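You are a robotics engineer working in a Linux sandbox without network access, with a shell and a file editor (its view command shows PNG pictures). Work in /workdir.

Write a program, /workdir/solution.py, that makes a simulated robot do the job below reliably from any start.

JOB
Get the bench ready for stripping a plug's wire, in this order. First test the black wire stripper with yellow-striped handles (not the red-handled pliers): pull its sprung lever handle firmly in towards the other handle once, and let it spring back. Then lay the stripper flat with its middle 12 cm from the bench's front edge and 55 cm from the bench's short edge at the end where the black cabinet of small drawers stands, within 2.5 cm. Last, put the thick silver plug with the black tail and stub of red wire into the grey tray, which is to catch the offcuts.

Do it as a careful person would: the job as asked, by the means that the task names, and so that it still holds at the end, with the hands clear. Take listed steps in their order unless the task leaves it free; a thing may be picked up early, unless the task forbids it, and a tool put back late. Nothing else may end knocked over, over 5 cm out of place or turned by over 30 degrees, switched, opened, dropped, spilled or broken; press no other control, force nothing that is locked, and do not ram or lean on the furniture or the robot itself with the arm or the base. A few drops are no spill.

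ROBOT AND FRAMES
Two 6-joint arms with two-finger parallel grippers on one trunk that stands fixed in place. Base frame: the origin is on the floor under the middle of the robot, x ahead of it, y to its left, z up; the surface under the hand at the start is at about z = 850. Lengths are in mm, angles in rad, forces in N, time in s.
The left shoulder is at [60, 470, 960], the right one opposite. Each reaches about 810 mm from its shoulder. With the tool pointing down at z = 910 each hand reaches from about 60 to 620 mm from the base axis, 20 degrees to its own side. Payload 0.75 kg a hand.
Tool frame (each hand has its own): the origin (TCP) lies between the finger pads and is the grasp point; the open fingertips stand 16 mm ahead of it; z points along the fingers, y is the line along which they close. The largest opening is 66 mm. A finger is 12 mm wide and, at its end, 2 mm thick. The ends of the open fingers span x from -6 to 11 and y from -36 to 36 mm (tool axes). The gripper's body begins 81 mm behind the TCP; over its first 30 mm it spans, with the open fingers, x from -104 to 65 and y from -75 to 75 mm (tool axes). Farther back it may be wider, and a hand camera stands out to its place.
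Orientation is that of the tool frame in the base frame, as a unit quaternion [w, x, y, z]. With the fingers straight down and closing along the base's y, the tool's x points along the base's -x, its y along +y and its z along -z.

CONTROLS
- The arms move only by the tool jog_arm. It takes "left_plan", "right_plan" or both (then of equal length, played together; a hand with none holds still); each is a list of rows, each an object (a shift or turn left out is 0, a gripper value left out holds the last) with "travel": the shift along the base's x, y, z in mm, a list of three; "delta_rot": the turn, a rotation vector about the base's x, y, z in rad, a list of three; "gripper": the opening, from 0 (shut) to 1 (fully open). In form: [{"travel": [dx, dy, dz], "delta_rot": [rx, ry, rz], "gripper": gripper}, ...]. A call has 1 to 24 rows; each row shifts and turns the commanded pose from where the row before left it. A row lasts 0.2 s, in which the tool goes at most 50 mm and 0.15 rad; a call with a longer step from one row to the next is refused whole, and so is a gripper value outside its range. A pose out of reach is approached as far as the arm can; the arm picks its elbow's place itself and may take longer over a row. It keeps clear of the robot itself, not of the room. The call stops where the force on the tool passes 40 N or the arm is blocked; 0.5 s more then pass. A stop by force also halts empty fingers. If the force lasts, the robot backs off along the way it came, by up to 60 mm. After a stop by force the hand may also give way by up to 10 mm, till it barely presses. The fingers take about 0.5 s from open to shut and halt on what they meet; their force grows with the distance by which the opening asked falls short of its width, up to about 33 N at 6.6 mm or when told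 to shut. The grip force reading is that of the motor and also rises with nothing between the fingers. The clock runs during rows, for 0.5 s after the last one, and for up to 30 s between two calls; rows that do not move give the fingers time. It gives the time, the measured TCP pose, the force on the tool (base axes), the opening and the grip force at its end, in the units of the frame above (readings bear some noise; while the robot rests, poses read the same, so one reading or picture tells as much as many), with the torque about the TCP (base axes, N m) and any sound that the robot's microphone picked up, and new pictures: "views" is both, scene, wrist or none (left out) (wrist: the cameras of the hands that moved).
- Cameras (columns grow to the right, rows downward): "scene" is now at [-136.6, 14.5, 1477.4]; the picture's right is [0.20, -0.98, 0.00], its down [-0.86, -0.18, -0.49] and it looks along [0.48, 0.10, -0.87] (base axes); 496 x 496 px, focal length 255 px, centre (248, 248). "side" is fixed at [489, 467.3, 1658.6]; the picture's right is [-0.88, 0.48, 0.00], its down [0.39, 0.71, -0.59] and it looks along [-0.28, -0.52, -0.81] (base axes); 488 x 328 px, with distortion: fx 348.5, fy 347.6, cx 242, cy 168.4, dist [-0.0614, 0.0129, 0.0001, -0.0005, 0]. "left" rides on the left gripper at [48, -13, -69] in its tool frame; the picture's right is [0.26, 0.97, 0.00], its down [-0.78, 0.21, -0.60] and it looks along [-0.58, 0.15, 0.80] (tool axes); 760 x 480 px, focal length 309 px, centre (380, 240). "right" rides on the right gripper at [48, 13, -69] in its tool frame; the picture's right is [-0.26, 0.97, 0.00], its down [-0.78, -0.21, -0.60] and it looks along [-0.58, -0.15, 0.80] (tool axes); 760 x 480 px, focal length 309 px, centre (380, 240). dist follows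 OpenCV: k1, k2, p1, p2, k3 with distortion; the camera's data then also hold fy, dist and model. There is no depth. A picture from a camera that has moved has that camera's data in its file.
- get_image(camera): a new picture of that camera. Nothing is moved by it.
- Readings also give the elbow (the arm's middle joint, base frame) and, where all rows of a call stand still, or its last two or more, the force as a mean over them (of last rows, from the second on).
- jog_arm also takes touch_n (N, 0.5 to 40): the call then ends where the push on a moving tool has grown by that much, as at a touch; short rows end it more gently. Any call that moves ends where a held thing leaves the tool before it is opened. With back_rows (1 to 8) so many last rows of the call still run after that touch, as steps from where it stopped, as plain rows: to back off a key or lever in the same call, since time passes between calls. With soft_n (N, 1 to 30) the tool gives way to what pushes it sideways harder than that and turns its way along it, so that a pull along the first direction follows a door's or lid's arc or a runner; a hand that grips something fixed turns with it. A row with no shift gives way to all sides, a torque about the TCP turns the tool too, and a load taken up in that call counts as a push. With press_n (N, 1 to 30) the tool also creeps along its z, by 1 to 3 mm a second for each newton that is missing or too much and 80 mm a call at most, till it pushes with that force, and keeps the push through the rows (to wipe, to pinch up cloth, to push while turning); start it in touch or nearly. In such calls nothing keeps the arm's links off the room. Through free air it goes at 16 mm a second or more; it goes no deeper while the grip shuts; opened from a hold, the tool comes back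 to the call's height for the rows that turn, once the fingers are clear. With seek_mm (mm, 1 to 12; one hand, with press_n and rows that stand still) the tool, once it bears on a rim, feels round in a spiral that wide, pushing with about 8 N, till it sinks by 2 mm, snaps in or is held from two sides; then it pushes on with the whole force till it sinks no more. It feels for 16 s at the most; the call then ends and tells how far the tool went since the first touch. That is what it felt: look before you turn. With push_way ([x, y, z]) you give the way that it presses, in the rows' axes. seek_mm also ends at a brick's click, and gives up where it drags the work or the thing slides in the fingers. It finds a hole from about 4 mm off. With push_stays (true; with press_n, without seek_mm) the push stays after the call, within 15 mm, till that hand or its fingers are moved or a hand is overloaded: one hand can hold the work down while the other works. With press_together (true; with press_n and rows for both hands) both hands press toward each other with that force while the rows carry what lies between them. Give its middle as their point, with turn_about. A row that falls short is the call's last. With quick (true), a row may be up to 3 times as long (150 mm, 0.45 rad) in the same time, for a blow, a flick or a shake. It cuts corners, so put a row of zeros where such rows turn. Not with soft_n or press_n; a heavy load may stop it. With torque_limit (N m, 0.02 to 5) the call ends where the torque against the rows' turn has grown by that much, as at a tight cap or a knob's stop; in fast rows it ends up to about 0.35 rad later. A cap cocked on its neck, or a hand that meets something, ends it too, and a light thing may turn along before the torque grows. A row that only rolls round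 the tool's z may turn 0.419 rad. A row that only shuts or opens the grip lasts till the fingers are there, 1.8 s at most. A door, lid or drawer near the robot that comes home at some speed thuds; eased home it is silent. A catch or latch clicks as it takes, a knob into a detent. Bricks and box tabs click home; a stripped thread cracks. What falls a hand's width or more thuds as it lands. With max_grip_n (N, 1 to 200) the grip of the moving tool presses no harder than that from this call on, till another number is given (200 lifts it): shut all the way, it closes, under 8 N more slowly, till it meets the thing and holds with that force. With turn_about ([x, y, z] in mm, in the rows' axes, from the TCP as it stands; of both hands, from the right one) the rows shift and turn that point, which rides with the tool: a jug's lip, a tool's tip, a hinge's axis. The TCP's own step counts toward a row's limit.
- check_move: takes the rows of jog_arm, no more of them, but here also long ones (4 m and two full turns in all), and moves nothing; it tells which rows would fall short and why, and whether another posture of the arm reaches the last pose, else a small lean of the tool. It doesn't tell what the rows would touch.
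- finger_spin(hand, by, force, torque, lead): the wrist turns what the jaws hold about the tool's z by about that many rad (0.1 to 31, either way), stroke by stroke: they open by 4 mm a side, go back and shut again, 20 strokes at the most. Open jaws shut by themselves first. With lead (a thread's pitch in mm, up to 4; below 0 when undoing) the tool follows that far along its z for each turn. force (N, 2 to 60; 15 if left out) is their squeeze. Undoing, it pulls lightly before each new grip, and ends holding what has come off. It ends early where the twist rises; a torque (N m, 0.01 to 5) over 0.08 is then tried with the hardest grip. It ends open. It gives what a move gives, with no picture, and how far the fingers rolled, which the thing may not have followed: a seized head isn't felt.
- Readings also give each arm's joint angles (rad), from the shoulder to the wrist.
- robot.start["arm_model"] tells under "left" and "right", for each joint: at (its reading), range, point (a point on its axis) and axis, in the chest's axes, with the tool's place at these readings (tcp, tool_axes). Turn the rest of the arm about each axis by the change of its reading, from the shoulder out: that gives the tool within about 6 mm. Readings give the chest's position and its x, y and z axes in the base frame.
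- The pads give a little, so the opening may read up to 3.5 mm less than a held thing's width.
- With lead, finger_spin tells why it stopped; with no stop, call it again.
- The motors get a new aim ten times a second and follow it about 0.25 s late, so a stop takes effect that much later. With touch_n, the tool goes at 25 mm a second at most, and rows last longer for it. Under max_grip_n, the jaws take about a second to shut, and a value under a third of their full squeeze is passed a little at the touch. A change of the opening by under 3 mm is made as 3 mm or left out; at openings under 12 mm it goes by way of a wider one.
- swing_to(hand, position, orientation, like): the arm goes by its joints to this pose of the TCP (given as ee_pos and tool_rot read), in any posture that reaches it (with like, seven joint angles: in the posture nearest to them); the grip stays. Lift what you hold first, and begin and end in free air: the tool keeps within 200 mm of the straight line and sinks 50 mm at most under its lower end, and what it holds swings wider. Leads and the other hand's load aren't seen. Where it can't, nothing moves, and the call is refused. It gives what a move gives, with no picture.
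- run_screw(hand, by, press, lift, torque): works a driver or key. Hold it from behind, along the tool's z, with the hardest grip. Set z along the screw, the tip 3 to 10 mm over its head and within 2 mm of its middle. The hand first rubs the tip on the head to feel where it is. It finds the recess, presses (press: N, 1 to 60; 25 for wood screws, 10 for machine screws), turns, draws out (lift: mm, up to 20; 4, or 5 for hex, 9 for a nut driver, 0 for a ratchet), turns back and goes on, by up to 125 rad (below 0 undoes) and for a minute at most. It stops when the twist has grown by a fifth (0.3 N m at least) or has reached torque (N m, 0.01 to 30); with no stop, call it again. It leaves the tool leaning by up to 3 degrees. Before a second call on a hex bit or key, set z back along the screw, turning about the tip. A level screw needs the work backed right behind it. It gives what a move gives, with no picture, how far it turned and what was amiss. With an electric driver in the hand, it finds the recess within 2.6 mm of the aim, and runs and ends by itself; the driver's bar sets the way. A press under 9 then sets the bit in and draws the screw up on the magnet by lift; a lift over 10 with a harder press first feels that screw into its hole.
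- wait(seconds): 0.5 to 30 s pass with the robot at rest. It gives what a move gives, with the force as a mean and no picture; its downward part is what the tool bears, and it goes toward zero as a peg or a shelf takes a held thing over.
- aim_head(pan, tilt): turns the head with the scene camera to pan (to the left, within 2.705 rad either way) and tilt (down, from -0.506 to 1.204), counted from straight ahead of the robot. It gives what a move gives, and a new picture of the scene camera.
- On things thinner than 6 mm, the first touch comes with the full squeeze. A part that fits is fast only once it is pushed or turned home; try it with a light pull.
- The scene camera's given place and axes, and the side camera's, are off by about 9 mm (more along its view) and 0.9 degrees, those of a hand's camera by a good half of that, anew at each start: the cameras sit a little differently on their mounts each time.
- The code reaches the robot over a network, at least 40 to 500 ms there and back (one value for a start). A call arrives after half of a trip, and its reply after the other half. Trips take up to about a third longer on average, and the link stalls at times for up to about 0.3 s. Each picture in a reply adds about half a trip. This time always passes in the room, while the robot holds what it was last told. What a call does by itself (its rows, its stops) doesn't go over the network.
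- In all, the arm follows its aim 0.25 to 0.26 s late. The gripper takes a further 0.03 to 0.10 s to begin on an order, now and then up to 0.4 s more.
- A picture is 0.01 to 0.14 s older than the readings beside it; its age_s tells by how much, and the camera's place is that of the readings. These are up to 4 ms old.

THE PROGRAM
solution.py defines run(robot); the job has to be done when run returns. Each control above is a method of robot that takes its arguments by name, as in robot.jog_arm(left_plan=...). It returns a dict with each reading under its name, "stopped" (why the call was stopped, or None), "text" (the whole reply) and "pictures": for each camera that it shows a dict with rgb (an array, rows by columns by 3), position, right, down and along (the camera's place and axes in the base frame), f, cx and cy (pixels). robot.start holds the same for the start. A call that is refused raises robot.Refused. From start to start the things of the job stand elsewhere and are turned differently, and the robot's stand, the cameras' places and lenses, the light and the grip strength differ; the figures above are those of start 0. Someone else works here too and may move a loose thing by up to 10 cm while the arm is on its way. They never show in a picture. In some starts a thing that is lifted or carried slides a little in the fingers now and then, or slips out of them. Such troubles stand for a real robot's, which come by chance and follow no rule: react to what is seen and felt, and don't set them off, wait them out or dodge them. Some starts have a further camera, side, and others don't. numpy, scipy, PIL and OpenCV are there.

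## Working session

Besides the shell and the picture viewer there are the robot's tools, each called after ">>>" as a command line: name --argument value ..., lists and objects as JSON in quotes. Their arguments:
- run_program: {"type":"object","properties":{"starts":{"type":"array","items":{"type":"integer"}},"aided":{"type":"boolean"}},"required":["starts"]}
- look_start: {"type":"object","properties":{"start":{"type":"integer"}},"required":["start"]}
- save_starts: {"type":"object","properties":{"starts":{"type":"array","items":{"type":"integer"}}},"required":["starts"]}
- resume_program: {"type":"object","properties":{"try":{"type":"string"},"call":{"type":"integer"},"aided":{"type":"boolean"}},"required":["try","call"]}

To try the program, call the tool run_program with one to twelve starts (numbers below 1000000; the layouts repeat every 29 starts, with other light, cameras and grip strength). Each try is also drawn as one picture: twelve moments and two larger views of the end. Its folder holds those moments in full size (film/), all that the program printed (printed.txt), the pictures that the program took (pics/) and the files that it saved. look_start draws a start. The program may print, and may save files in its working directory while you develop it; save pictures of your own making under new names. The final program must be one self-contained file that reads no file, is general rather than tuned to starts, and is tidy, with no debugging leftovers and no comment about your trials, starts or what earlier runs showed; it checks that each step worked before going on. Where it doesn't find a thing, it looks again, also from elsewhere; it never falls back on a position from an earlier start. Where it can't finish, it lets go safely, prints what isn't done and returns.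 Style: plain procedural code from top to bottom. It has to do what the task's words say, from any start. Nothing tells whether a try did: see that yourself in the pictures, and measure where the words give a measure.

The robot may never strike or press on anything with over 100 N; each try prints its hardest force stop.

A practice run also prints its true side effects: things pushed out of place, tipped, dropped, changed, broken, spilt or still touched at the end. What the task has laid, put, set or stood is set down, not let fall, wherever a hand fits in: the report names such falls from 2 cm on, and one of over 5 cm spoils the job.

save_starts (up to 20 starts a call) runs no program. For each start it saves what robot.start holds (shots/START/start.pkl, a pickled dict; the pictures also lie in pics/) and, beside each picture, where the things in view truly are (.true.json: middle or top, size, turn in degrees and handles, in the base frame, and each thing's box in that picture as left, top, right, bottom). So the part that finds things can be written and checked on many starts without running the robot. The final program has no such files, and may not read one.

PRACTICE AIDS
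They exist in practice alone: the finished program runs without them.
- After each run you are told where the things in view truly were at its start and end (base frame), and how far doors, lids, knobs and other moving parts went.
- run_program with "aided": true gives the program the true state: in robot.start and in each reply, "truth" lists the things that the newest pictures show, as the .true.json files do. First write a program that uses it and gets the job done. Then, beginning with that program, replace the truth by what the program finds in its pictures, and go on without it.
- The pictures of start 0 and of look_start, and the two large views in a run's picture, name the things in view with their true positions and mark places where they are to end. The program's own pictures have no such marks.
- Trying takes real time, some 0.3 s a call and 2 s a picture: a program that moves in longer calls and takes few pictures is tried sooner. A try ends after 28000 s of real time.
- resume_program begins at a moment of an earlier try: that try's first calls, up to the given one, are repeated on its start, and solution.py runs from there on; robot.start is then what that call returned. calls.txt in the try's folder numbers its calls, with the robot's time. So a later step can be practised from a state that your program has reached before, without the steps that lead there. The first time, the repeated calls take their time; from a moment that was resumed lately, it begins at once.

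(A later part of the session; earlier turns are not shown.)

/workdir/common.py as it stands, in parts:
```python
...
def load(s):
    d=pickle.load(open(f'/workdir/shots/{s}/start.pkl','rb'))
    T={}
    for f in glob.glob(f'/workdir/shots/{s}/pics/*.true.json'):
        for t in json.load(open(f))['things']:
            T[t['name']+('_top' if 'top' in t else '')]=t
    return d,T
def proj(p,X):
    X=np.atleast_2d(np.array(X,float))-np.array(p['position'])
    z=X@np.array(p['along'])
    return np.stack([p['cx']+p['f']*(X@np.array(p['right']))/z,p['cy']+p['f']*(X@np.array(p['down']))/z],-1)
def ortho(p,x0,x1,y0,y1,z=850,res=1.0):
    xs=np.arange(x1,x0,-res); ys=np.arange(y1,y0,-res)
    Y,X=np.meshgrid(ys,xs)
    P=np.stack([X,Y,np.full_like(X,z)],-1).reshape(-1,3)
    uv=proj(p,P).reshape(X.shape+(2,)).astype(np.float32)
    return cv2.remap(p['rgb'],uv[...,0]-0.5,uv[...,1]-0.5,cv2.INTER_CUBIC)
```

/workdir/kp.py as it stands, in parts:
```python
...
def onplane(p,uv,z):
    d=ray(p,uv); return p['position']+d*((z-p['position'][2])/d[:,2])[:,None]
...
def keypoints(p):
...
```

```bash
cd /workdir; ls; ls runs; cat solution.py; cat common.py kin.py
```

```text
ba.py
common.py
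fr.py
ft.py
ft2.py
ft3.py
ft4.py
kin.py
kp.py
kps.pkl
m.png
m_left.png
m_right.png
m_scene0.png
m_scene1.png
m_scene2.png
mont.py
o.png
pics
runs
shots
solution.py
start0
tab.py
003_start8
004_start0
005_start0
005_start12
005_start3
005_start8
import numpy as np, pickle
from scipy.spatial.transform import Rotation as Rot
LOG=[]
def R_of(q): return Rot.from_quat([q[1],q[2],q[3],q[0]]).as_matrix()
def down(yaw,rx=0,ry=0): return Rot.from_euler('z',yaw).as_matrix()@np.diag([-1.,1,-1])@Rot.from_rotvec([rx,ry,0]).as_matrix()
def run(robot):
    def rec(tag,r):
        LOG.append((tag,r))
        h='left' if tag[0]=='L' else 'right'
        print(tag,r['clock'],r['stopped'],[r.get(h+k) for k in ('_ee_pos','_tool_rot','_force','_opening','_grasp_force')])
        return r
    rec('start',robot.start)
    cmd={h:[np.array(robot.start[h+'_ee_pos']),R_of(robot.start[h+'_tool_rot'])] for h in('left','right')}
    def go(h,p,R,tag,step=35,grip=None,**kw):
        d=np.array(p)-cmd[h][0]; w=Rot.from_matrix(R@cmd[h][1].T).as_rotvec()
        n=int(max(1,np.ceil(np.linalg.norm(d)/step),np.ceil(np.linalg.norm(w)/0.14)))
        row={'travel':list(map(float,d/n)),'delta_rot':list(map(float,w/n))}
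        if grip is not None: row['gripper']=grip
        cmd[h]=[np.array(p,float),R]
        print('CMD',np.round(p))
        return rec(tag,robot.jog_arm(**{h+'_plan':([row]*n+[{}])[:24]},**kw))
    T={t['name']+('_top' if 'top' in t else ''):t for t in robot.start['truth']}
    piv=np.array(T['wire stripper lever']['pivot']); piv[2]=0
    b=T['workbench front strip_top']['top']; xf,yl=b[0]-140,b[1]+900
    for (dx,dy,z,yaw,rx,ry) in [(13,90,1030,-90,0,0),(13,70,970,-90,0,0),(13,65,930,-90,0,0),(13,65,900,-90,0,0),(13,65,950,-90,0,0),(13,110,940,-90,0,0),(13,70,940,-90,0,0),
        (25,70,940,-90,0,0),(0,70,940,-90,0,0),(13,70,940,-90,0.2,0),(13,70,940,-90,-0.2,0),(13,70,940,-90,0,0.25),(13,70,940,-90,0,-0.25),(13,70,960,-110,0,0),(0,60,960,-60,0,0),(-40,30,990,0,0,0),(-70,30,950,0,0,0),(-20,10,990,30,0,0)]:
        go('left',piv+[dx,dy,z],down(np.radians(yaw),rx,ry),'Ls',views='wrist')
    go('left',[xf+90,yl-120,1000],down(0),'Le',views='both')
    go('left',[xf+60,yl-60,940],down(0),'Le',views='both')
    go('left',[xf+10,yl-30,900],down(0),'Le',views='both')
    go('left',[xf+60,yl-150,1050],down(0),'Le',views='both')
    pl=np.array(T['xlr plug']['centre']); pl[2]=0; ya=np.radians(T['xlr plug']['yaw'])
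    ya=(ya+np.pi/2-0.6)%np.pi-np.pi/2+0.6
    for z in (1030,970,930,900,1000):
        go('right',pl+[0,0,z],down(ya),'Rp',views='wrist')
    tr=np.array(T['grey scrap tray']['centre']); tr[2]=0
    for z in (1030,970,930,1050):
        go('right',tr+[0,0,z],down(np.pi/2),'Rt',views='wrist')
    go('right',[300,-420,1050],down(0.5),'Rt',views='both')
    for pan,tilt in [(0.5,0.9),(0.0,0.9),(-0.3,0.9)]:
        rec('Rhead',robot.aim_head(pan=pan,tilt=tilt))
    pickle.dump(LOG,open('log.pkl','wb'))
import pickle, json, glob, numpy as np, cv2
from scipy.spatial.transform import Rotation as Rot
def R_of(q): return Rot.from_quat([q[1],q[2],q[3],q[0]]).as_matrix()
def load(s):
    d=pickle.load(open(f'/workdir/shots/{s}/start.pkl','rb'))
    T={}
    for f in glob.glob(f'/workdir/shots/{s}/pics/*.true.json'):
        for t in json.load(open(f))['things']:
            T[t['name']+('_top' if 'top' in t else '')]=t
    return d,T
def proj(p,X):
    X=np.atleast_2d(np.array(X,float))-np.array(p['position'])
    z=X@np.array(p['along'])
    return np.stack([p['cx']+p['f']*(X@np.array(p['right']))/z,p['cy']+p['f']*(X@np.array(p['down']))/z],-1)
def ortho(p,x0,x1,y0,y1,z=850,res=1.0):
    xs=np.arange(x1,x0,-res); ys=np.arange(y1,y0,-res)
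    Y,X=np.meshgrid(ys,xs)
    P=np.stack([X,Y,np.full_like(X,z)],-1).reshape(-1,3)
    uv=proj(p,P).reshape(X.shape+(2,)).astype(np.float32)
    return cv2.remap(p['rgb'],uv[...,0]-0.5,uv[...,1]-0.5,cv2.INTER_CUBIC)
from common import *
J=[0,1,3,4,5,6]
def fk(m,q):
    R=np.eye(3); t=np.zeros(3); ax=[];pt=[]
    for i in J:
        a=R@np.array(m['axis'][i]); p=R@np.array(m['point'][i])+t
        Ri=Rot.from_rotvec(a/np.linalg.norm(a)*(q[i]-m['at'][i])).as_matrix()
        R=Ri@R; t=Ri@(t-p)+p; ax.append(a); pt.append(p)
    P=R@np.array(m['tcp'])+t
    Jm=np.array([np.r_[np.cross(a,P-p),a] for a,p in zip(ax,pt)]).T
    return P+[0,0,960],R@np.array(m['tool_axes']).T,Jm
def ik(m,q,P,R):
    q=np.array(q,float)
    for _ in range(30):
        p,r,Jm=fk(m,q)
        e=np.r_[P-p,Rot.from_matrix(R@r.T).as_rotvec()]
        dq=np.linalg.solve(Jm,e); q[J]+=dq/max(1,np.abs(dq).max()/0.2)
    return q
def down(yaw,rx=0,ry=0): return Rot.from_euler('z',yaw).as_matrix()@np.diag([-1.,1,-1])@Rot.from_rotvec([rx,ry,0]).as_matrix()
```

```bash
cd /workdir; cat kp.py ft3.py ft4.py mont.py; cat ba.py
```

```text
from kin import *
def ray(p,uv):
    uv=np.atleast_2d(uv)
    return np.array(p['along'])+np.outer((uv[:,0]-p['cx'])/p['f'],p['right'])+np.outer((uv[:,1]-p['cy'])/p['f'],p['down'])
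def onplane(p,uv,z):
    d=ray(p,uv); return p['position']+d*((z-p['position'][2])/d[:,2])[:,None]
def stripes(p):
    im=cv2.GaussianBlur(p['rgb'].astype(np.float32),(0,0),0.6)
    r,g,b=im[...,0],im[...,1],im[...,2]
    y=g-b
    m=((y>0.36*g)&(g>0.66*r)&(g<1.05*r)&(y>40)).astype(np.uint8)
    n,lab,st,_=cv2.connectedComponentsWithStats(m)
    out=[]
    for i in range(1,n):
        if st[i,4]<25: continue
        v,u=np.nonzero(lab==i); uv=np.c_[u,v]+0.5
        P=onplane(p,uv,863)[:,:2]
        c=P.mean(0); w,V=np.linalg.eigh(np.cov((P-c).T)); t=(P-c)@V[:,1]; s=(P-c)@V[:,0]
        ln=np.ptp(t)
        if not(45<ln<95 and np.ptp(s)<16): continue
        if st[i,0]==0 or st[i,1]==0: continue
        k=np.polyfit(t,s,2)
        tt=np.array([t.min(),0.5*(t.min()+t.max()),t.max()])
        Q=c+np.outer(tt,V[:,1])+np.outer(np.polyval(k,tt),V[:,0])
        out.append(dict(P=Q,uv=proj(p,np.c_[Q,[863]*3]),bend=k[0],n=len(u)))
    return out
def keypoints(p):
    S=stripes(p)
    if len(S)!=2: return None
    for s in S:
        if s['P'][0,1]>s['P'][2,1]: s['P']=s['P'][::-1]; s['uv']=s['uv'][::-1]
    S.sort(key=lambda s:s['P'][1,0])
    a,b=S
    inner=(a['P'][0]+b['P'][0])/2; outer=(a['P'][2]+b['P'][2])/2
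    ax=(inner-outer); g=inner+ax*0.66
    uv=proj(p,[*g,864])[0]; sc=p['f']/np.linalg.norm([*g,864]-p['position'])
    gr=p['rgb'].astype(np.float32).mean(2)
    G=cv2.GaussianBlur(gr,(0,0),1.8*sc)-cv2.GaussianBlur(gr,(0,0),4*sc)
    v,u=np.mgrid[:480,:760]
    G[np.hypot(u-uv[0],v-uv[1])>7*sc]=-1e9
    j=np.unravel_index(G.argmax(),G.shape)
    near=np.hypot(u-j[1],v-j[0])<4.8*sc
    lo,hi=np.percentile(gr[near],10),gr[near].max()
    w=np.clip((gr-lo)/(hi-lo)/0.3-0.5,0,1)*near
    rv=np.array([(w*u).sum(),(w*v).sum()])/w.sum()+0.5
    return np.vstack([rv,a['uv'],b['uv']])
from kp import *
from scipy.ndimage import map_coordinates
EDGES=[((7.2,34,16),(13.6,46.7,-14),-1),((7.2,33,16),(-2.3,33,16),1),((-2.3,33,16),(-8.4,33,-14),1)]
def mount(d,h,p):
    R=R_of(d[h+'_tool_rot']); A=np.array([p['right'],p['down'],p['along']])@R
    c0=np.array([48,-13 if h=='left' else 13,-69.])
    def pr(X): 
        Y=X@A.T; return Y[...,:2]/Y[...,2:]*p['f']+[p['cx'],p['cy']]
    pts=[];nrm=[]
    for sg in (-1,1):
        inside=pr(np.array([2.4,33*sg,8])-c0)
        for a,b,_ in EDGES:
            a=np.array(a)*[1,sg,1]; b=np.array(b)*[1,sg,1]
            ua,ub=pr(a-c0),pr(b-c0); n=np.array([ub[1]-ua[1],ua[0]-ub[0]]); n/=np.linalg.norm(n)
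            if n@(inside-ua)>0: n=-n
            for t in np.linspace(0.08,0.92,10): pts.append(a+t*(b-a)); nrm.append(n)
    pts=np.array(pts); nrm=np.array(nrm)
    g=np.log(cv2.GaussianBlur(p['rgb'].astype(np.float32).mean(2),(0,0),0.8)+25)
    best=c0
    for span,step,w in ((18,1.5,4),(3,0.5,2),(0.75,0.15,1.0)):
        a=np.arange(-span,span+1e-6,step); G=best+np.stack(np.meshgrid(a,a,a),-1).reshape(-1,3)
        uv=(pr(pts[None]-G[:,None])-0.5).astype(np.float32)
        f=lambda q: cv2.remap(g,q.astype(np.float32),None,cv2.INTER_LINEAR)
        sc=np.tanh((f(uv+w*nrm)-f(uv-w*nrm))/0.8).mean(1)
        best=G[sc.argmax()]
    return best,sc.max(),pr(pts-best)
if __name__=='__main__':
  np.set_printoptions(precision=1,suppress=True,linewidth=220)
  tiles=[]; import time; t0=time.time()
  for h in ('left','right'):
    for s in range(40):
        d,T=load(s); p=d['pictures'][h]; c,sc,uv=mount(d,h,p)
        im=p['rgb'][...,::-1].copy()
        for q in uv: cv2.circle(im,tuple(q.astype(int)),2,(0,0,255),-1)
        im=cv2.resize(im[100:340,160:600],(240,130),interpolation=cv2.INTER_AREA); cv2.putText(im,f'{s} {sc:.2f}',(80,120),0,.5,(255,0,0),2); tiles.append(im)
  print((time.time()-t0)/80)
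  cv2.imwrite('o.png',np.vstack([np.hstack(tiles[i:i+8]) for i in range(0,80,8)]))
  for s in (0,3,8,12):
    L=pickle.load(open(f'runs/005_start{s}/log.pkl','rb'))
    for h in('left','right'):
        o=np.array([np.r_[mount(r,h,r['pictures'][h])[:2]] for t,r in L if h in r['pictures']])
        g=o[o[:,3]>0.4]; print(s,h,len(o),len(g),g.mean(0),g.std(0).round(2))
from ft3 import *
from scipy.optimize import least_squares
from scipy.sparse import lil_matrix
np.set_printoptions(precision=2,suppress=True,linewidth=220)
def pts(m):
    # m: per finger: upper tip (x,y), upper far (x,y), inner tip x hi, x lo, lower far (x,y)
    o=[]
    for sg,k in ((-1,m[:8]),(1,m[8:])):
        o+=[((k[0],sg*k[1],16),(k[2],sg*k[3],-14)),((k[4],sg*33,16),(k[5],sg*33,16)),((k[5],sg*33,16),(k[6],sg*k[7],-14))]
    return np.array(o,float)
m=np.array([7.2,34,13.6,46.7,7.2,-2.3,-8.4,33]*2)
I=[]
for h in('left','right'):
    for s in range(40):
        d,T=load(s); p=d['pictures'][h]; c,sc,_=mount(d,h,p)
        I.append(dict(A=np.array([p['right'],p['down'],p['along']])@R_of(d[h+'_tool_rot']),c=np.r_[c,0,0,0],c0=np.array([48,-13 if h=='left' else 13,-69.]),g=cv2.GaussianBlur(p['rgb'].astype(np.float32).mean(2),(0,0),0.8)))
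def pr(i,c,X):
    Y=(X-c[:3])@Rot.from_rotvec(np.radians(c[3:])).as_matrix()@i['A'].T; return Y[...,:2]/Y[...,2:]*308.8+[380,240]
for it,W in enumerate((9,5,3)):
    for i in I:
        uv=pr(i,i['c'],pts(m)); i['o']=[]
        for e,(a,b) in enumerate(uv):
            n=np.array([b[1]-a[1],a[0]-b[0]]); n/=np.linalg.norm(n)
            if n@(pr(i,i['c'],np.array([2.4,33*(-1 if e<3 else 1),8]))-a)>0: n=-n
            for t in np.linspace(.15,.85,5):
                s=np.arange(-W,W+.01,.2); q=a+t*(b-a)+np.outer(s,n)
                gr=np.gradient(map_coordinates(i['g'],(q-.5).T[::-1],order=3,prefilter=False))
                if gr.max()>4 and 0<gr.argmax()<len(s)-1: i['o'].append((e,*q[gr.argmax()]))
        i['o']=np.array(i['o'])
    def res(x):
        P=pts(x[:16]); o=[]
        for j,i in enumerate(I):
            c=x[16+6*j:22+6*j]; uv=pr(i,c,P)[i['o'][:,0].astype(int)]; dr=uv[:,1]-uv[:,0]; v=i['o'][:,1:]-uv[:,0]
            o+=[(dr[:,0]*v[:,1]-dr[:,1]*v[:,0])/np.hypot(*dr.T)/0.4,(c[:3]-i['c0'])/5,c[3:]/0.5]
        return np.concatenate(o+[[(x[0]-x[4])*3,(x[8]-x[12])*3,(x[1]-34.5),(x[9]-34.5)]])
    x0=np.r_[m,np.ravel([i['c'] for i in I])]; n=len(res(x0)); sp=lil_matrix((n,len(x0)),dtype=int); sp[:,:16]=1; k=0
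    for j,i in enumerate(I): sp[k:k+len(i['o'])+6,16+6*j:22+6*j]=1; k+=len(i['o'])+6
    r=least_squares(res,x0,jac_sparsity=sp,loss='soft_l1',max_nfev=40); m=r.x[:16]
    for j,i in enumerate(I): i['c']=r.x[16+6*j:22+6*j]
    C=np.array([i['c']-np.r_[i['c0'],0,0,0] for i in I])
    print(m.reshape(2,8),np.median(abs(r.fun)),C.mean(0),C.std(0))
import sys, cv2, numpy as np, os
def mont(files,out,cols=3,w=633):
    ims=[]
    for f in files:
        im=cv2.imread(f) if isinstance(f,str) else f
        h=int(w*480/760)
        sc=min(w/im.shape[1],h/im.shape[0])
        im=cv2.resize(im,None,fx=sc,fy=sc,interpolation=cv2.INTER_AREA)
        c=np.zeros((h,w,3),np.uint8); c[:im.shape[0],:im.shape[1]]=im[:h,:w]
        if isinstance(f,str): cv2.putText(c,os.path.basename(f)[:-4],(5,h-8),0,0.6,(0,255,255),2)
        ims.append(c)
    while len(ims)%cols: ims.append(ims[0]*0)
    cv2.imwrite(out,np.vstack([np.hstack(ims[i:i+cols]) for i in range(0,len(ims),cols)]))
if __name__=='__main__':
    mont(sys.argv[3:],'/workdir/m.png',int(sys.argv[1]),int(sys.argv[2]))
from kp import *
from scipy.optimize import least_squares
from scipy.sparse import lil_matrix
np.set_printoptions(precision=1,suppress=True,linewidth=220)
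D=pickle.load(open('kps.pkl','rb'))
bad={(2,0),(7,0),(22,0),(3,17),(12,17),(12,18),(36,0),(33,0),(37,0),(9,0)}
D=[d for d in D if (d['s'],d['i']) not in bad]
S=sorted({d['s'] for d in D})
d=D[1]; M0=onplane(d['r']['cam'],d['k'],863)-[*d['piv'][:2],0]; M0[:,:2]=(M0[:,:2]-M0[0,:2])/1.08
def cam(d,e):
    c=d['r']['cam']; R=R_of(d['r']['left_tool_rot']); t=np.array(d['r']['left_ee_pos'])
    E=Rot.from_rotvec(R@np.radians(e[:3])).as_matrix()
    return dict(c,position=t+E@(c['position']-t)+R@e[3:],right=E@c['right'],down=E@c['down'],along=E@c['along'])
def un(x): return x[:21].reshape(7,3),x[21:21+6*len(S)].reshape(-1,6),x[21+6*len(S):].reshape(-1,6)
def res(x):
    M,A,B=un(x); o=[]
    for d,b in zip(D,B):
        e=A[S.index(d['s'])]+b
        r=proj(cam(d,e),M+[*d['piv'][:2],0])-d['k']
        o.append(np.r_[r.ravel()/0.7,b[:3]/2,b[3:]/3])
    return np.r_[np.ravel(o),(A/[4,4,4,7,7,7]).ravel(),M[0,:2]*10,(M[0,2]-864)*3,(M[1:,2]-862)/1.5]
x0=np.r_[M0.ravel(),np.zeros(6*len(S)+6*len(D))]
sp=lil_matrix((len(res(x0)),len(x0)),dtype=int); sp[:,:21]=1
for i,d in enumerate(D):
    j=21+6*S.index(d['s']); sp[20*i:20*i+20,j:j+6]=1; j=21+6*len(S)+6*i; sp[20*i:20*i+20,j:j+6]=1
for j in range(6*len(S)): sp[20*len(D)+j,21+j]=1
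x=least_squares(res,x0,jac_sparsity=sp,loss='soft_l1',max_nfev=80).x
M,A,B=un(x); print(M.round(2))
r=res(x)[:20*len(D)].reshape(-1,20)
for d,b,rr in zip(D,B,r):
    e=A[S.index(d['s'])]+b; R=R_of(d['r']['left_tool_rot'])
    print(d['s'],d['i'],'rot tool',e[:3],'pos tool',e[3:],'rot base',R@e[:3],'pos base',R@e[3:],'rms %.2f'%(0.7*np.sqrt((rr[:14]**2).mean())))
```

View /workdir/start0/pics/000_scene.png

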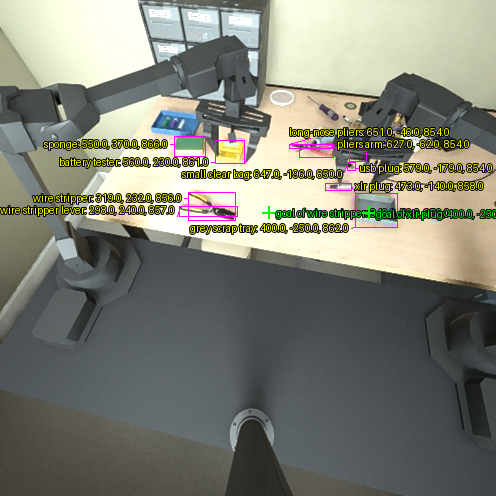

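```bash
cd /workdir; ls runs/005_start0 runs/005_start0/pics | head -80; python3 -c "
from common import *
d,T=load(0)
for k,v in T.items(): print(k,{a:b for a,b in v.items() if a!='name'})
print(d.keys()); print(d['arm_model']['left'])
"
```

```text
runs/005_start0:
calls.txt
film
film.png
log.pkl
pics
printed.txt
solution.py

runs/005_start0/pics:
000_left.json
000_left.png
000_right.json
000_right.png
000_scene.json
000_scene.png
000_side.json
000_side.png
001_left.json
001_left.png
002_left.json
002_left.png
004_left.json
004_left.png
005_left.json
005_left.png
006_left.json
006_left.png
007_left.json
007_left.png
009_left.json
009_left.png
010_left.json
010_left.png
011_left.json
011_left.png
012_left.json
012_left.png
014_left.json
014_left.png
015_left.json
015_left.png
016_left.json
016_left.png
018_left.json
018_left.png
019_left.json
019_left.png
020_left.json
020_left.png
022_left.json
022_left.png
023_left.json
023_left.png
024_left.json
024_left.png
024_scene.json
024_scene.png
025_left.json
025_left.png
025_scene.json
025_scene.png
026_left.json
026_left.png
026_scene.json
026_scene.png
027_left.json
027_left.png
027_scene.json
027_scene.png
028_right.json
028_right.png
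029_right.json
029_right.png
031_right.json
031_right.png
032_right.json
032_right.png
033_right.json
033_right.png
wire stripper lever {'centre': [298.0, 240.0, 857.0], 'moves': 'turns', 'axis': [0.0, 0.0, -1.0], 'pivot': [302.0, 207.0, 857.0], 'now': -0.0, 'shut_open': [0.0, 11.0], 'box': [358, 36, 578, 82]}
wire stripper {'centre': [319.0, 232.0, 856.0], 'size': [163.0, 76.0, 14.0], 'yaw': -90.0, 'tilt': 0, 'foot_top_z': [849.0, 864.0], 'box': [365, 6, 532, 150]}
workbench front strip_top {'top': [360.0, -300.0, 850.0], 'size': [1700.0, 240.0], 'yaw': -90.0}
xlr plug {'centre': [473.0, -140.0, 858.0], 'size': [76.0, 19.0, 19.0], 'yaw': 98.0, 'tilt': 6, 'foot_top_z': [844.0, 872.0]}
grey scrap tray_top {'top': [400.0, -250.0, 851.0], 'size': [104.0, 84.0], 'yaw': -90.0}
grey scrap tray {'centre': [400.0, -250.0, 862.0], 'size': [110.0, 90.0, 25.0], 'yaw': -90.0, 'tilt': 0, 'foot_top_z': [850.0, 875.0]}
sprung tester contact {'centre': [540.0, 255.0, 868.0], 'moves': 'slides', 'axis': [0.0, 1.0, 0.0], 'now': -0.0, 'shut_open': [0.0, 3.0], 'box': [415, 286, 421, 300]}
usb plug {'centre': [579.0, -179.0, 854.0], 'size': [30.0, 16.0, 8.0], 'yaw': 52.0, 'tilt': 0, 'foot_top_z': [850.0, 858.0], 'box': [8, 276, 44, 287]}
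battery tester {'centre': [560.0, 230.0, 861.0], 'size': [84.0, 80.0, 22.0], 'yaw': -90.0, 'tilt': 0, 'foot_top_z': [850.0, 872.0], 'box': [355, 266, 435, 327]}
mini usb plug {'centre': [605.0, -263.0, 854.0], 'size': [30.0, 10.0, 8.0], 'yaw': -16.0, 'tilt': 0, 'foot_top_z': [850.0, 858.0]}
pliers arm {'centre': [627.0, -62.0, 854.0], 'moves': 'turns', 'axis': [0.0, 0.0, -1.0], 'pivot': [643.0, -18.0, 854.0], 'now': -0.0, 'shut_open': [0.0, 30.0], 'box': [187, 320, 233, 330]}
usb lead {'centre': [644.0, -140.0, 853.0], 'corners': [[696.0, -135.0, 858.0], [692.0, -131.0, 857.0], [593.0, -162.0, 854.0], [593.0, -162.0, 854.0]], 'top_z': 858.0, 'box': [42, 284, 70, 304]}
sponge {'centre': [550.0, 370.0, 866.0], 'corners': [[587.0, 331.0, 853.0], [572.0, 419.0, 853.0], [513.0, 409.0, 853.0], [528.0, 321.0, 867.0]], 'top_z': 882.0, 'box': [459, 279, 503, 331]}
small clear bag {'centre': [647.0, -196.0, 850.0], 'corners': [[679.0, -244.0, 850.0], [676.0, -148.0, 850.0], [614.0, -149.0, 850.0], [617.0, -245.0, 850.0]], 'top_z': 850.0, 'own_corners': [[614.0, -149.0, 850.0], [617.0, -245.0, 850.0], [679.0, -244.0, 850.0], [676.0, -148.0, 850.0]], 'lies_open': 1.0, 'box': [0, 294, 67, 327]}
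long-nose pliers {'centre': [651.0, -46.0, 854.0], 'size': [159.0, 33.0, 9.0], 'yaw': -90.0, 'tilt': 0, 'foot_top_z': [850.0, 859.0], 'box': [192, 318, 233, 326]}
small jack plug {'centre': [608.0, -334.0, 855.0], 'size': [10.0, 10.0, 48.0], 'yaw': -97.0, 'tilt': 90, 'foot_top_z': [850.0, 860.0]}
dict_keys(['stopped', 'text', 'clock', 'left_ee_pos', 'left_tool_rot', 'left_force', 'left_ft_torque', 'left_opening', 'left_grasp_force', 'left_joint angles', 'left_elbow', 'right_ee_pos', 'right_tool_rot', 'right_force', 'right_ft_torque', 'right_opening', 'right_grasp_force', 'right_joint angles', 'right_elbow', 'chest position', 'chest axes', 'head pan, tilt', 'pictures', 'arm_model'])
{'at': [0.8889, 0.20508, 0.0, 1.32087, -0.00052, 1.62804, 0.8861], 'range': [[-3.05433, 3.05433], [-1.81514, 1.22173], [0.0, 0.0], [0.03491, 3.10669], [-3.05433, 3.05433], [-1.8326, 2.19911], [-3.05433, 3.05433]], 'point': [[60.0, 470.0, -48.0], [60.0, 470.0, 0.0], [60.0, 470.0, 0.0], [135.3, 377.3, 281.6], [261.2, 222.2, 290.5], [324.1, 144.6, 295.0], [323.4, 145.7, 190.3]], 'axis': [[0.0, 0.0, -1.0], [0.7764, 0.6303, 0.0], [0.0, 0.0, 0.0], [0.7764, 0.6303, 0.0], [-0.6296, 0.7756, -0.0448], [0.7764, 0.6303, 0.0005], [0.0074, -0.0099, 0.9999]], 'slides': [False, False, False, False, False, False, False], 'tcp': [322.7, 146.6, 95.3], 'tool_axes': [[-1.0, 0.0019, 0.0067], [0.002, 0.9999, 0.0099], [-0.0066, 0.0099, -0.9999]]}
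```

```bash
cd /workdir; P=runs/005_start0/pics; ls $P | tail -30; python3 mont.py 3 633 $P/001_left.png $P/004_left.png $P/005_left.png $P/024_left.png $P/027_left.png $P/028_right.png $P/029_right.png $P/031_right.png $P/032_right.png
```

```text
027_scene.json
027_scene.png
028_right.json
028_right.png
029_right.json
029_right.png
031_right.json
031_right.png
032_right.json
032_right.png
033_right.json
033_right.png
034_right.json
034_right.png
036_right.json
036_right.png
037_right.json
037_right.png
038_right.json
038_right.png
040_right.json
040_right.png
040_scene.json
040_scene.png
041_scene.json
041_scene.png
042_scene.json
042_scene.png
043_scene.json
043_scene.png
```

View /workdir/m.png

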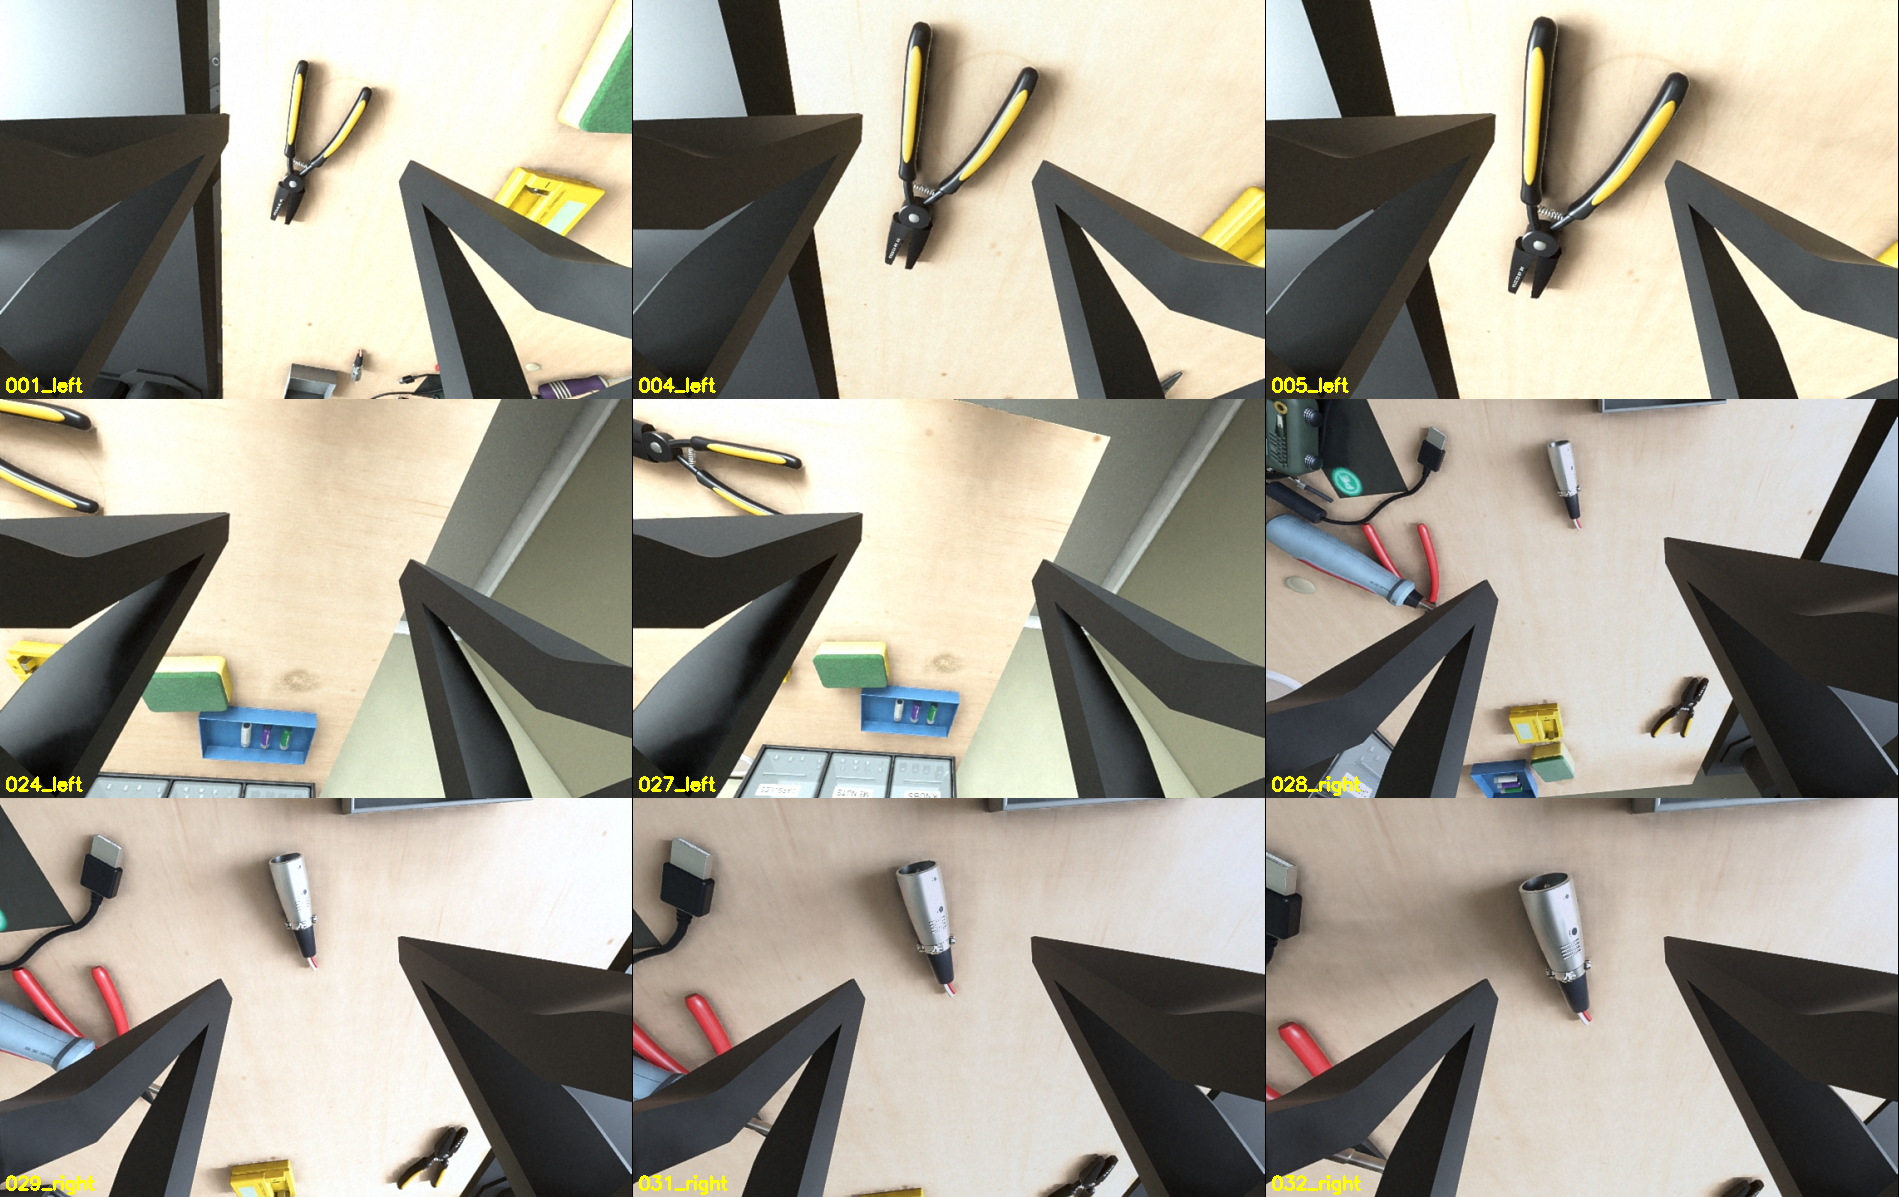

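```bash
cd /workdir; cat > pn.py <<'E'
from kp import *
from scipy.optimize import least_squares
M=np.array([(0,0,863.8),(-8.9,42.3,863.7),(-9.1,73.9,863.1),(-9.7,105.6,862.5),(26.7,37,863.2),(40.2,65.8,862.5),(48.6,96.6,861.8)])
def pnp(p):
    k=keypoints(p)
    if k is None: return None
    o=onplane(p,k[0],863.8)[0]; o[2]=857
    f=lambda x:np.r_[(proj(p,(M-[0,0,857])@Rot.from_rotvec(x[3:]).as_matrix().T+x[:3])-k).ravel()/0.4,x[3:5]/0.06,(x[2]-857)/10]
    x=least_squares(f,np.r_[o,0,0,0]).x
    return x[:3],Rot.from_rotvec(x[3:]).as_matrix()
def objcam(p,t,R):
    return dict(p,position=R.T@(np.array(p['position'])-t)+[0,0,857],right=R.T@p['right'],down=R.T@p['down'],along=R.T@p['along'])
if __name__=='__main__':
    L=pickle.load(open('runs/005_start8/log.pkl','rb'))
    ims=[]
    for i in (4,6,8):
        p=L[i][1]['pictures']['left']; t,R=pnp(p); c=objcam(p,t,R); print(c['position'].round())
        o=ortho(c,-30,70,-70,125,857,0.2).copy()
        for x in range(-30,71,10): cv2.line(o,(0,int((70-x)*5)),(975,int((70-x)*5)),(0,0,255) if x else (255,0,0),1); cv2.putText(o,str(x),(0,int((70-x)*5)),0,.4,(255,0,0))
        for y in range(-70,126,10): cv2.line(o,(int((125-y)*5),0),(int((125-y)*5),500),(0,0,255) if y else (255,0,0),1); cv2.putText(o,str(y),(int((125-y)*5),10),0,.4,(255,0,0))
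        ims.append(o)
    cv2.imwrite('o.png',np.vstack(ims)[...,::-1])
E
python3 pn.py
```

```text
Traceback (most recent call last):
  File "/workdir/pn.py", line 17, in <module>
    p=L[i][1]['pictures']['left']; t,R=pnp(p); c=objcam(p,t,R); print(c['position'].round())
                                   ^^^
TypeError: cannot unpack non-iterable NoneType object
```

View /workdir/o.png

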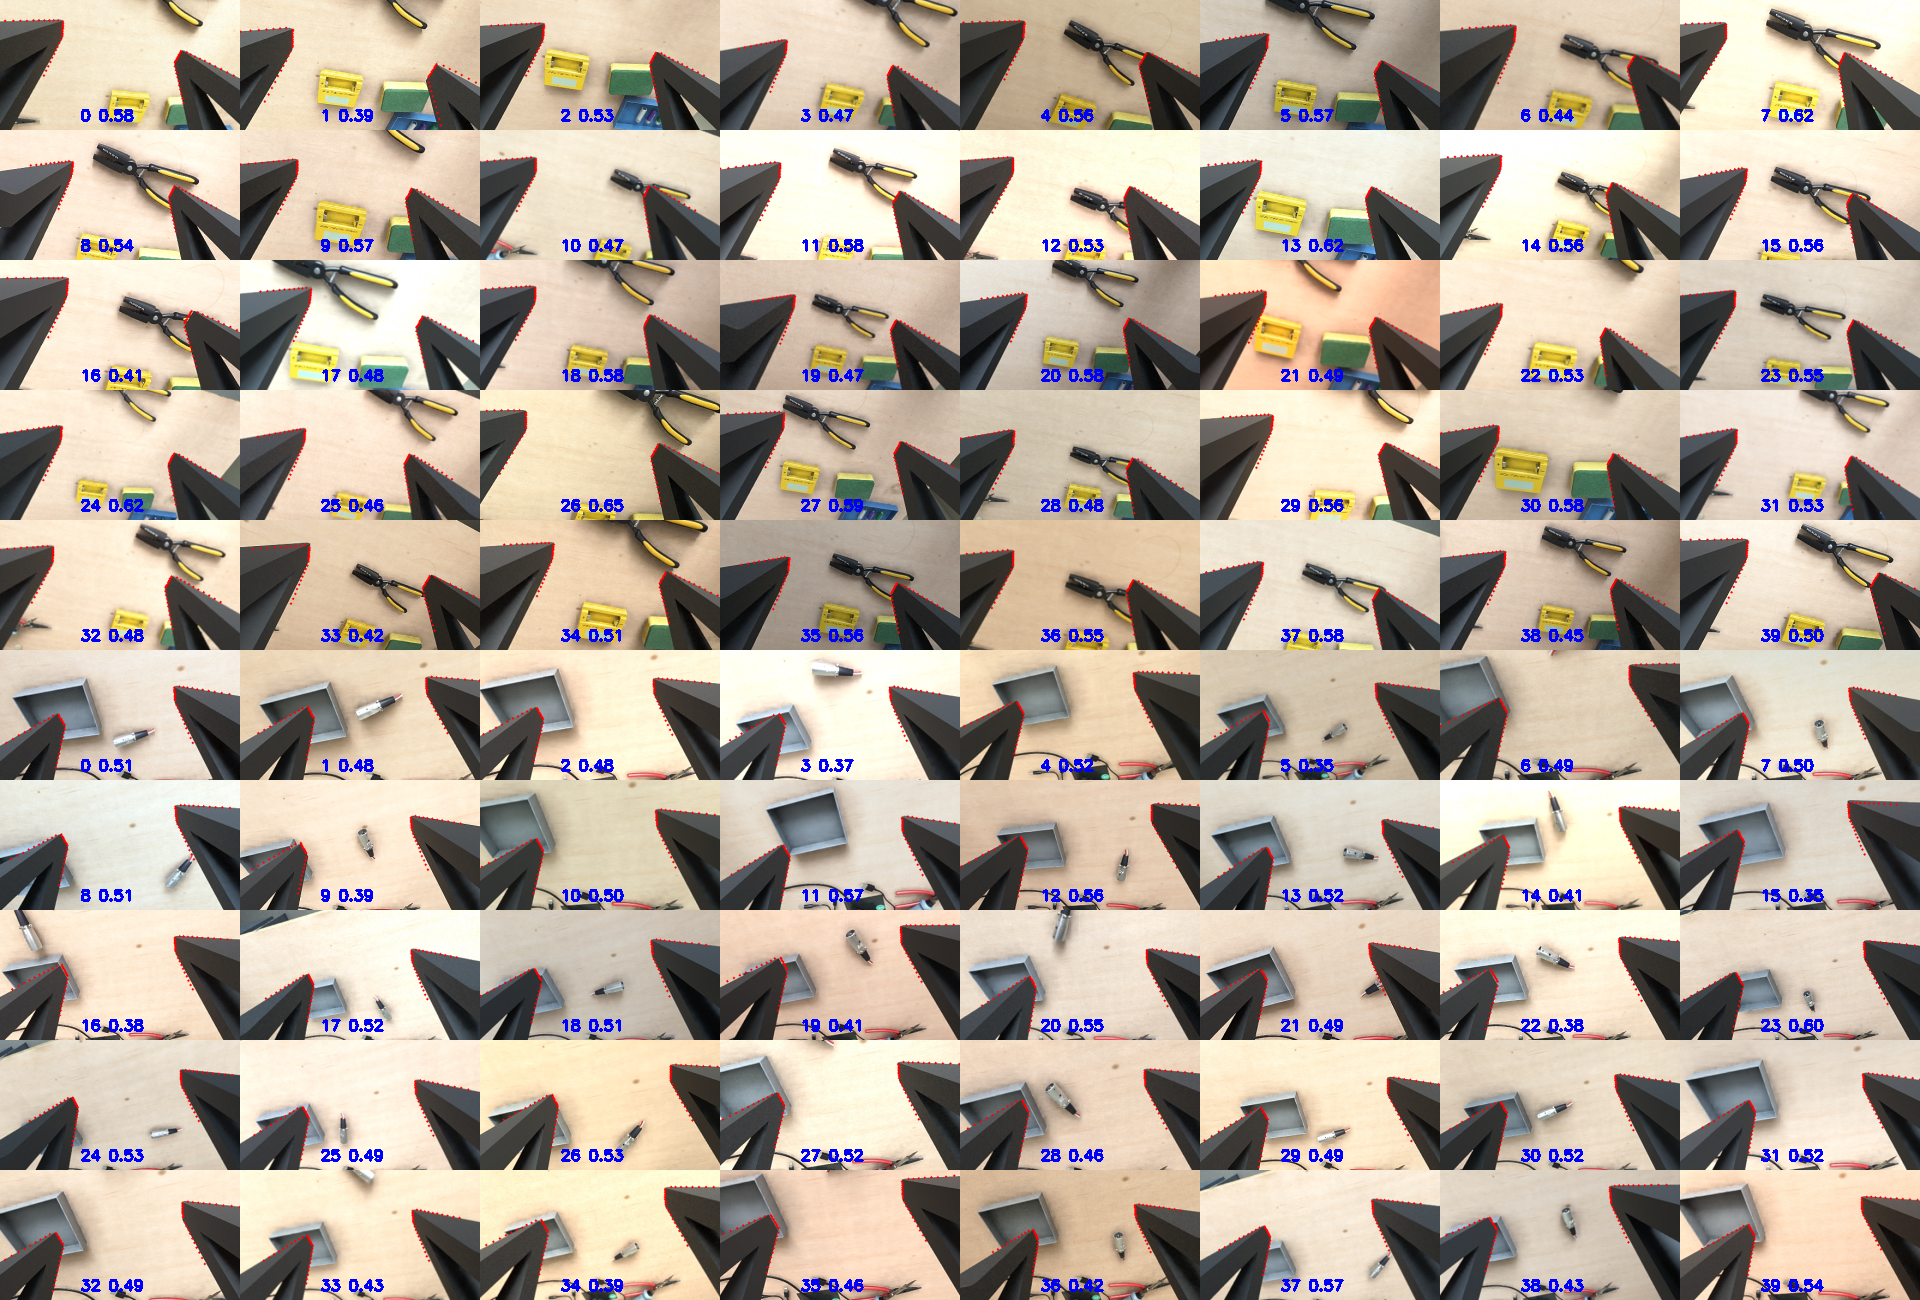

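```bash
cd /workdir; sed -i "s#005_start8#005_start0#; s#for i in (4,6,8)#for i in (4,8,15)#" pn.py; python3 pn.py
```

```text
[ 11. 117. 978.]
[  25.  122. 1014.]Traceback (most recent call last):
  File "/workdir/pn.py", line 17, in <module>
    p=L[i][1]['pictures']['left']; t,R=pnp(p); c=objcam(p,t,R); print(c['position'].round())
                                   ^^^
TypeError: cannot unpack non-iterable NoneType object
```

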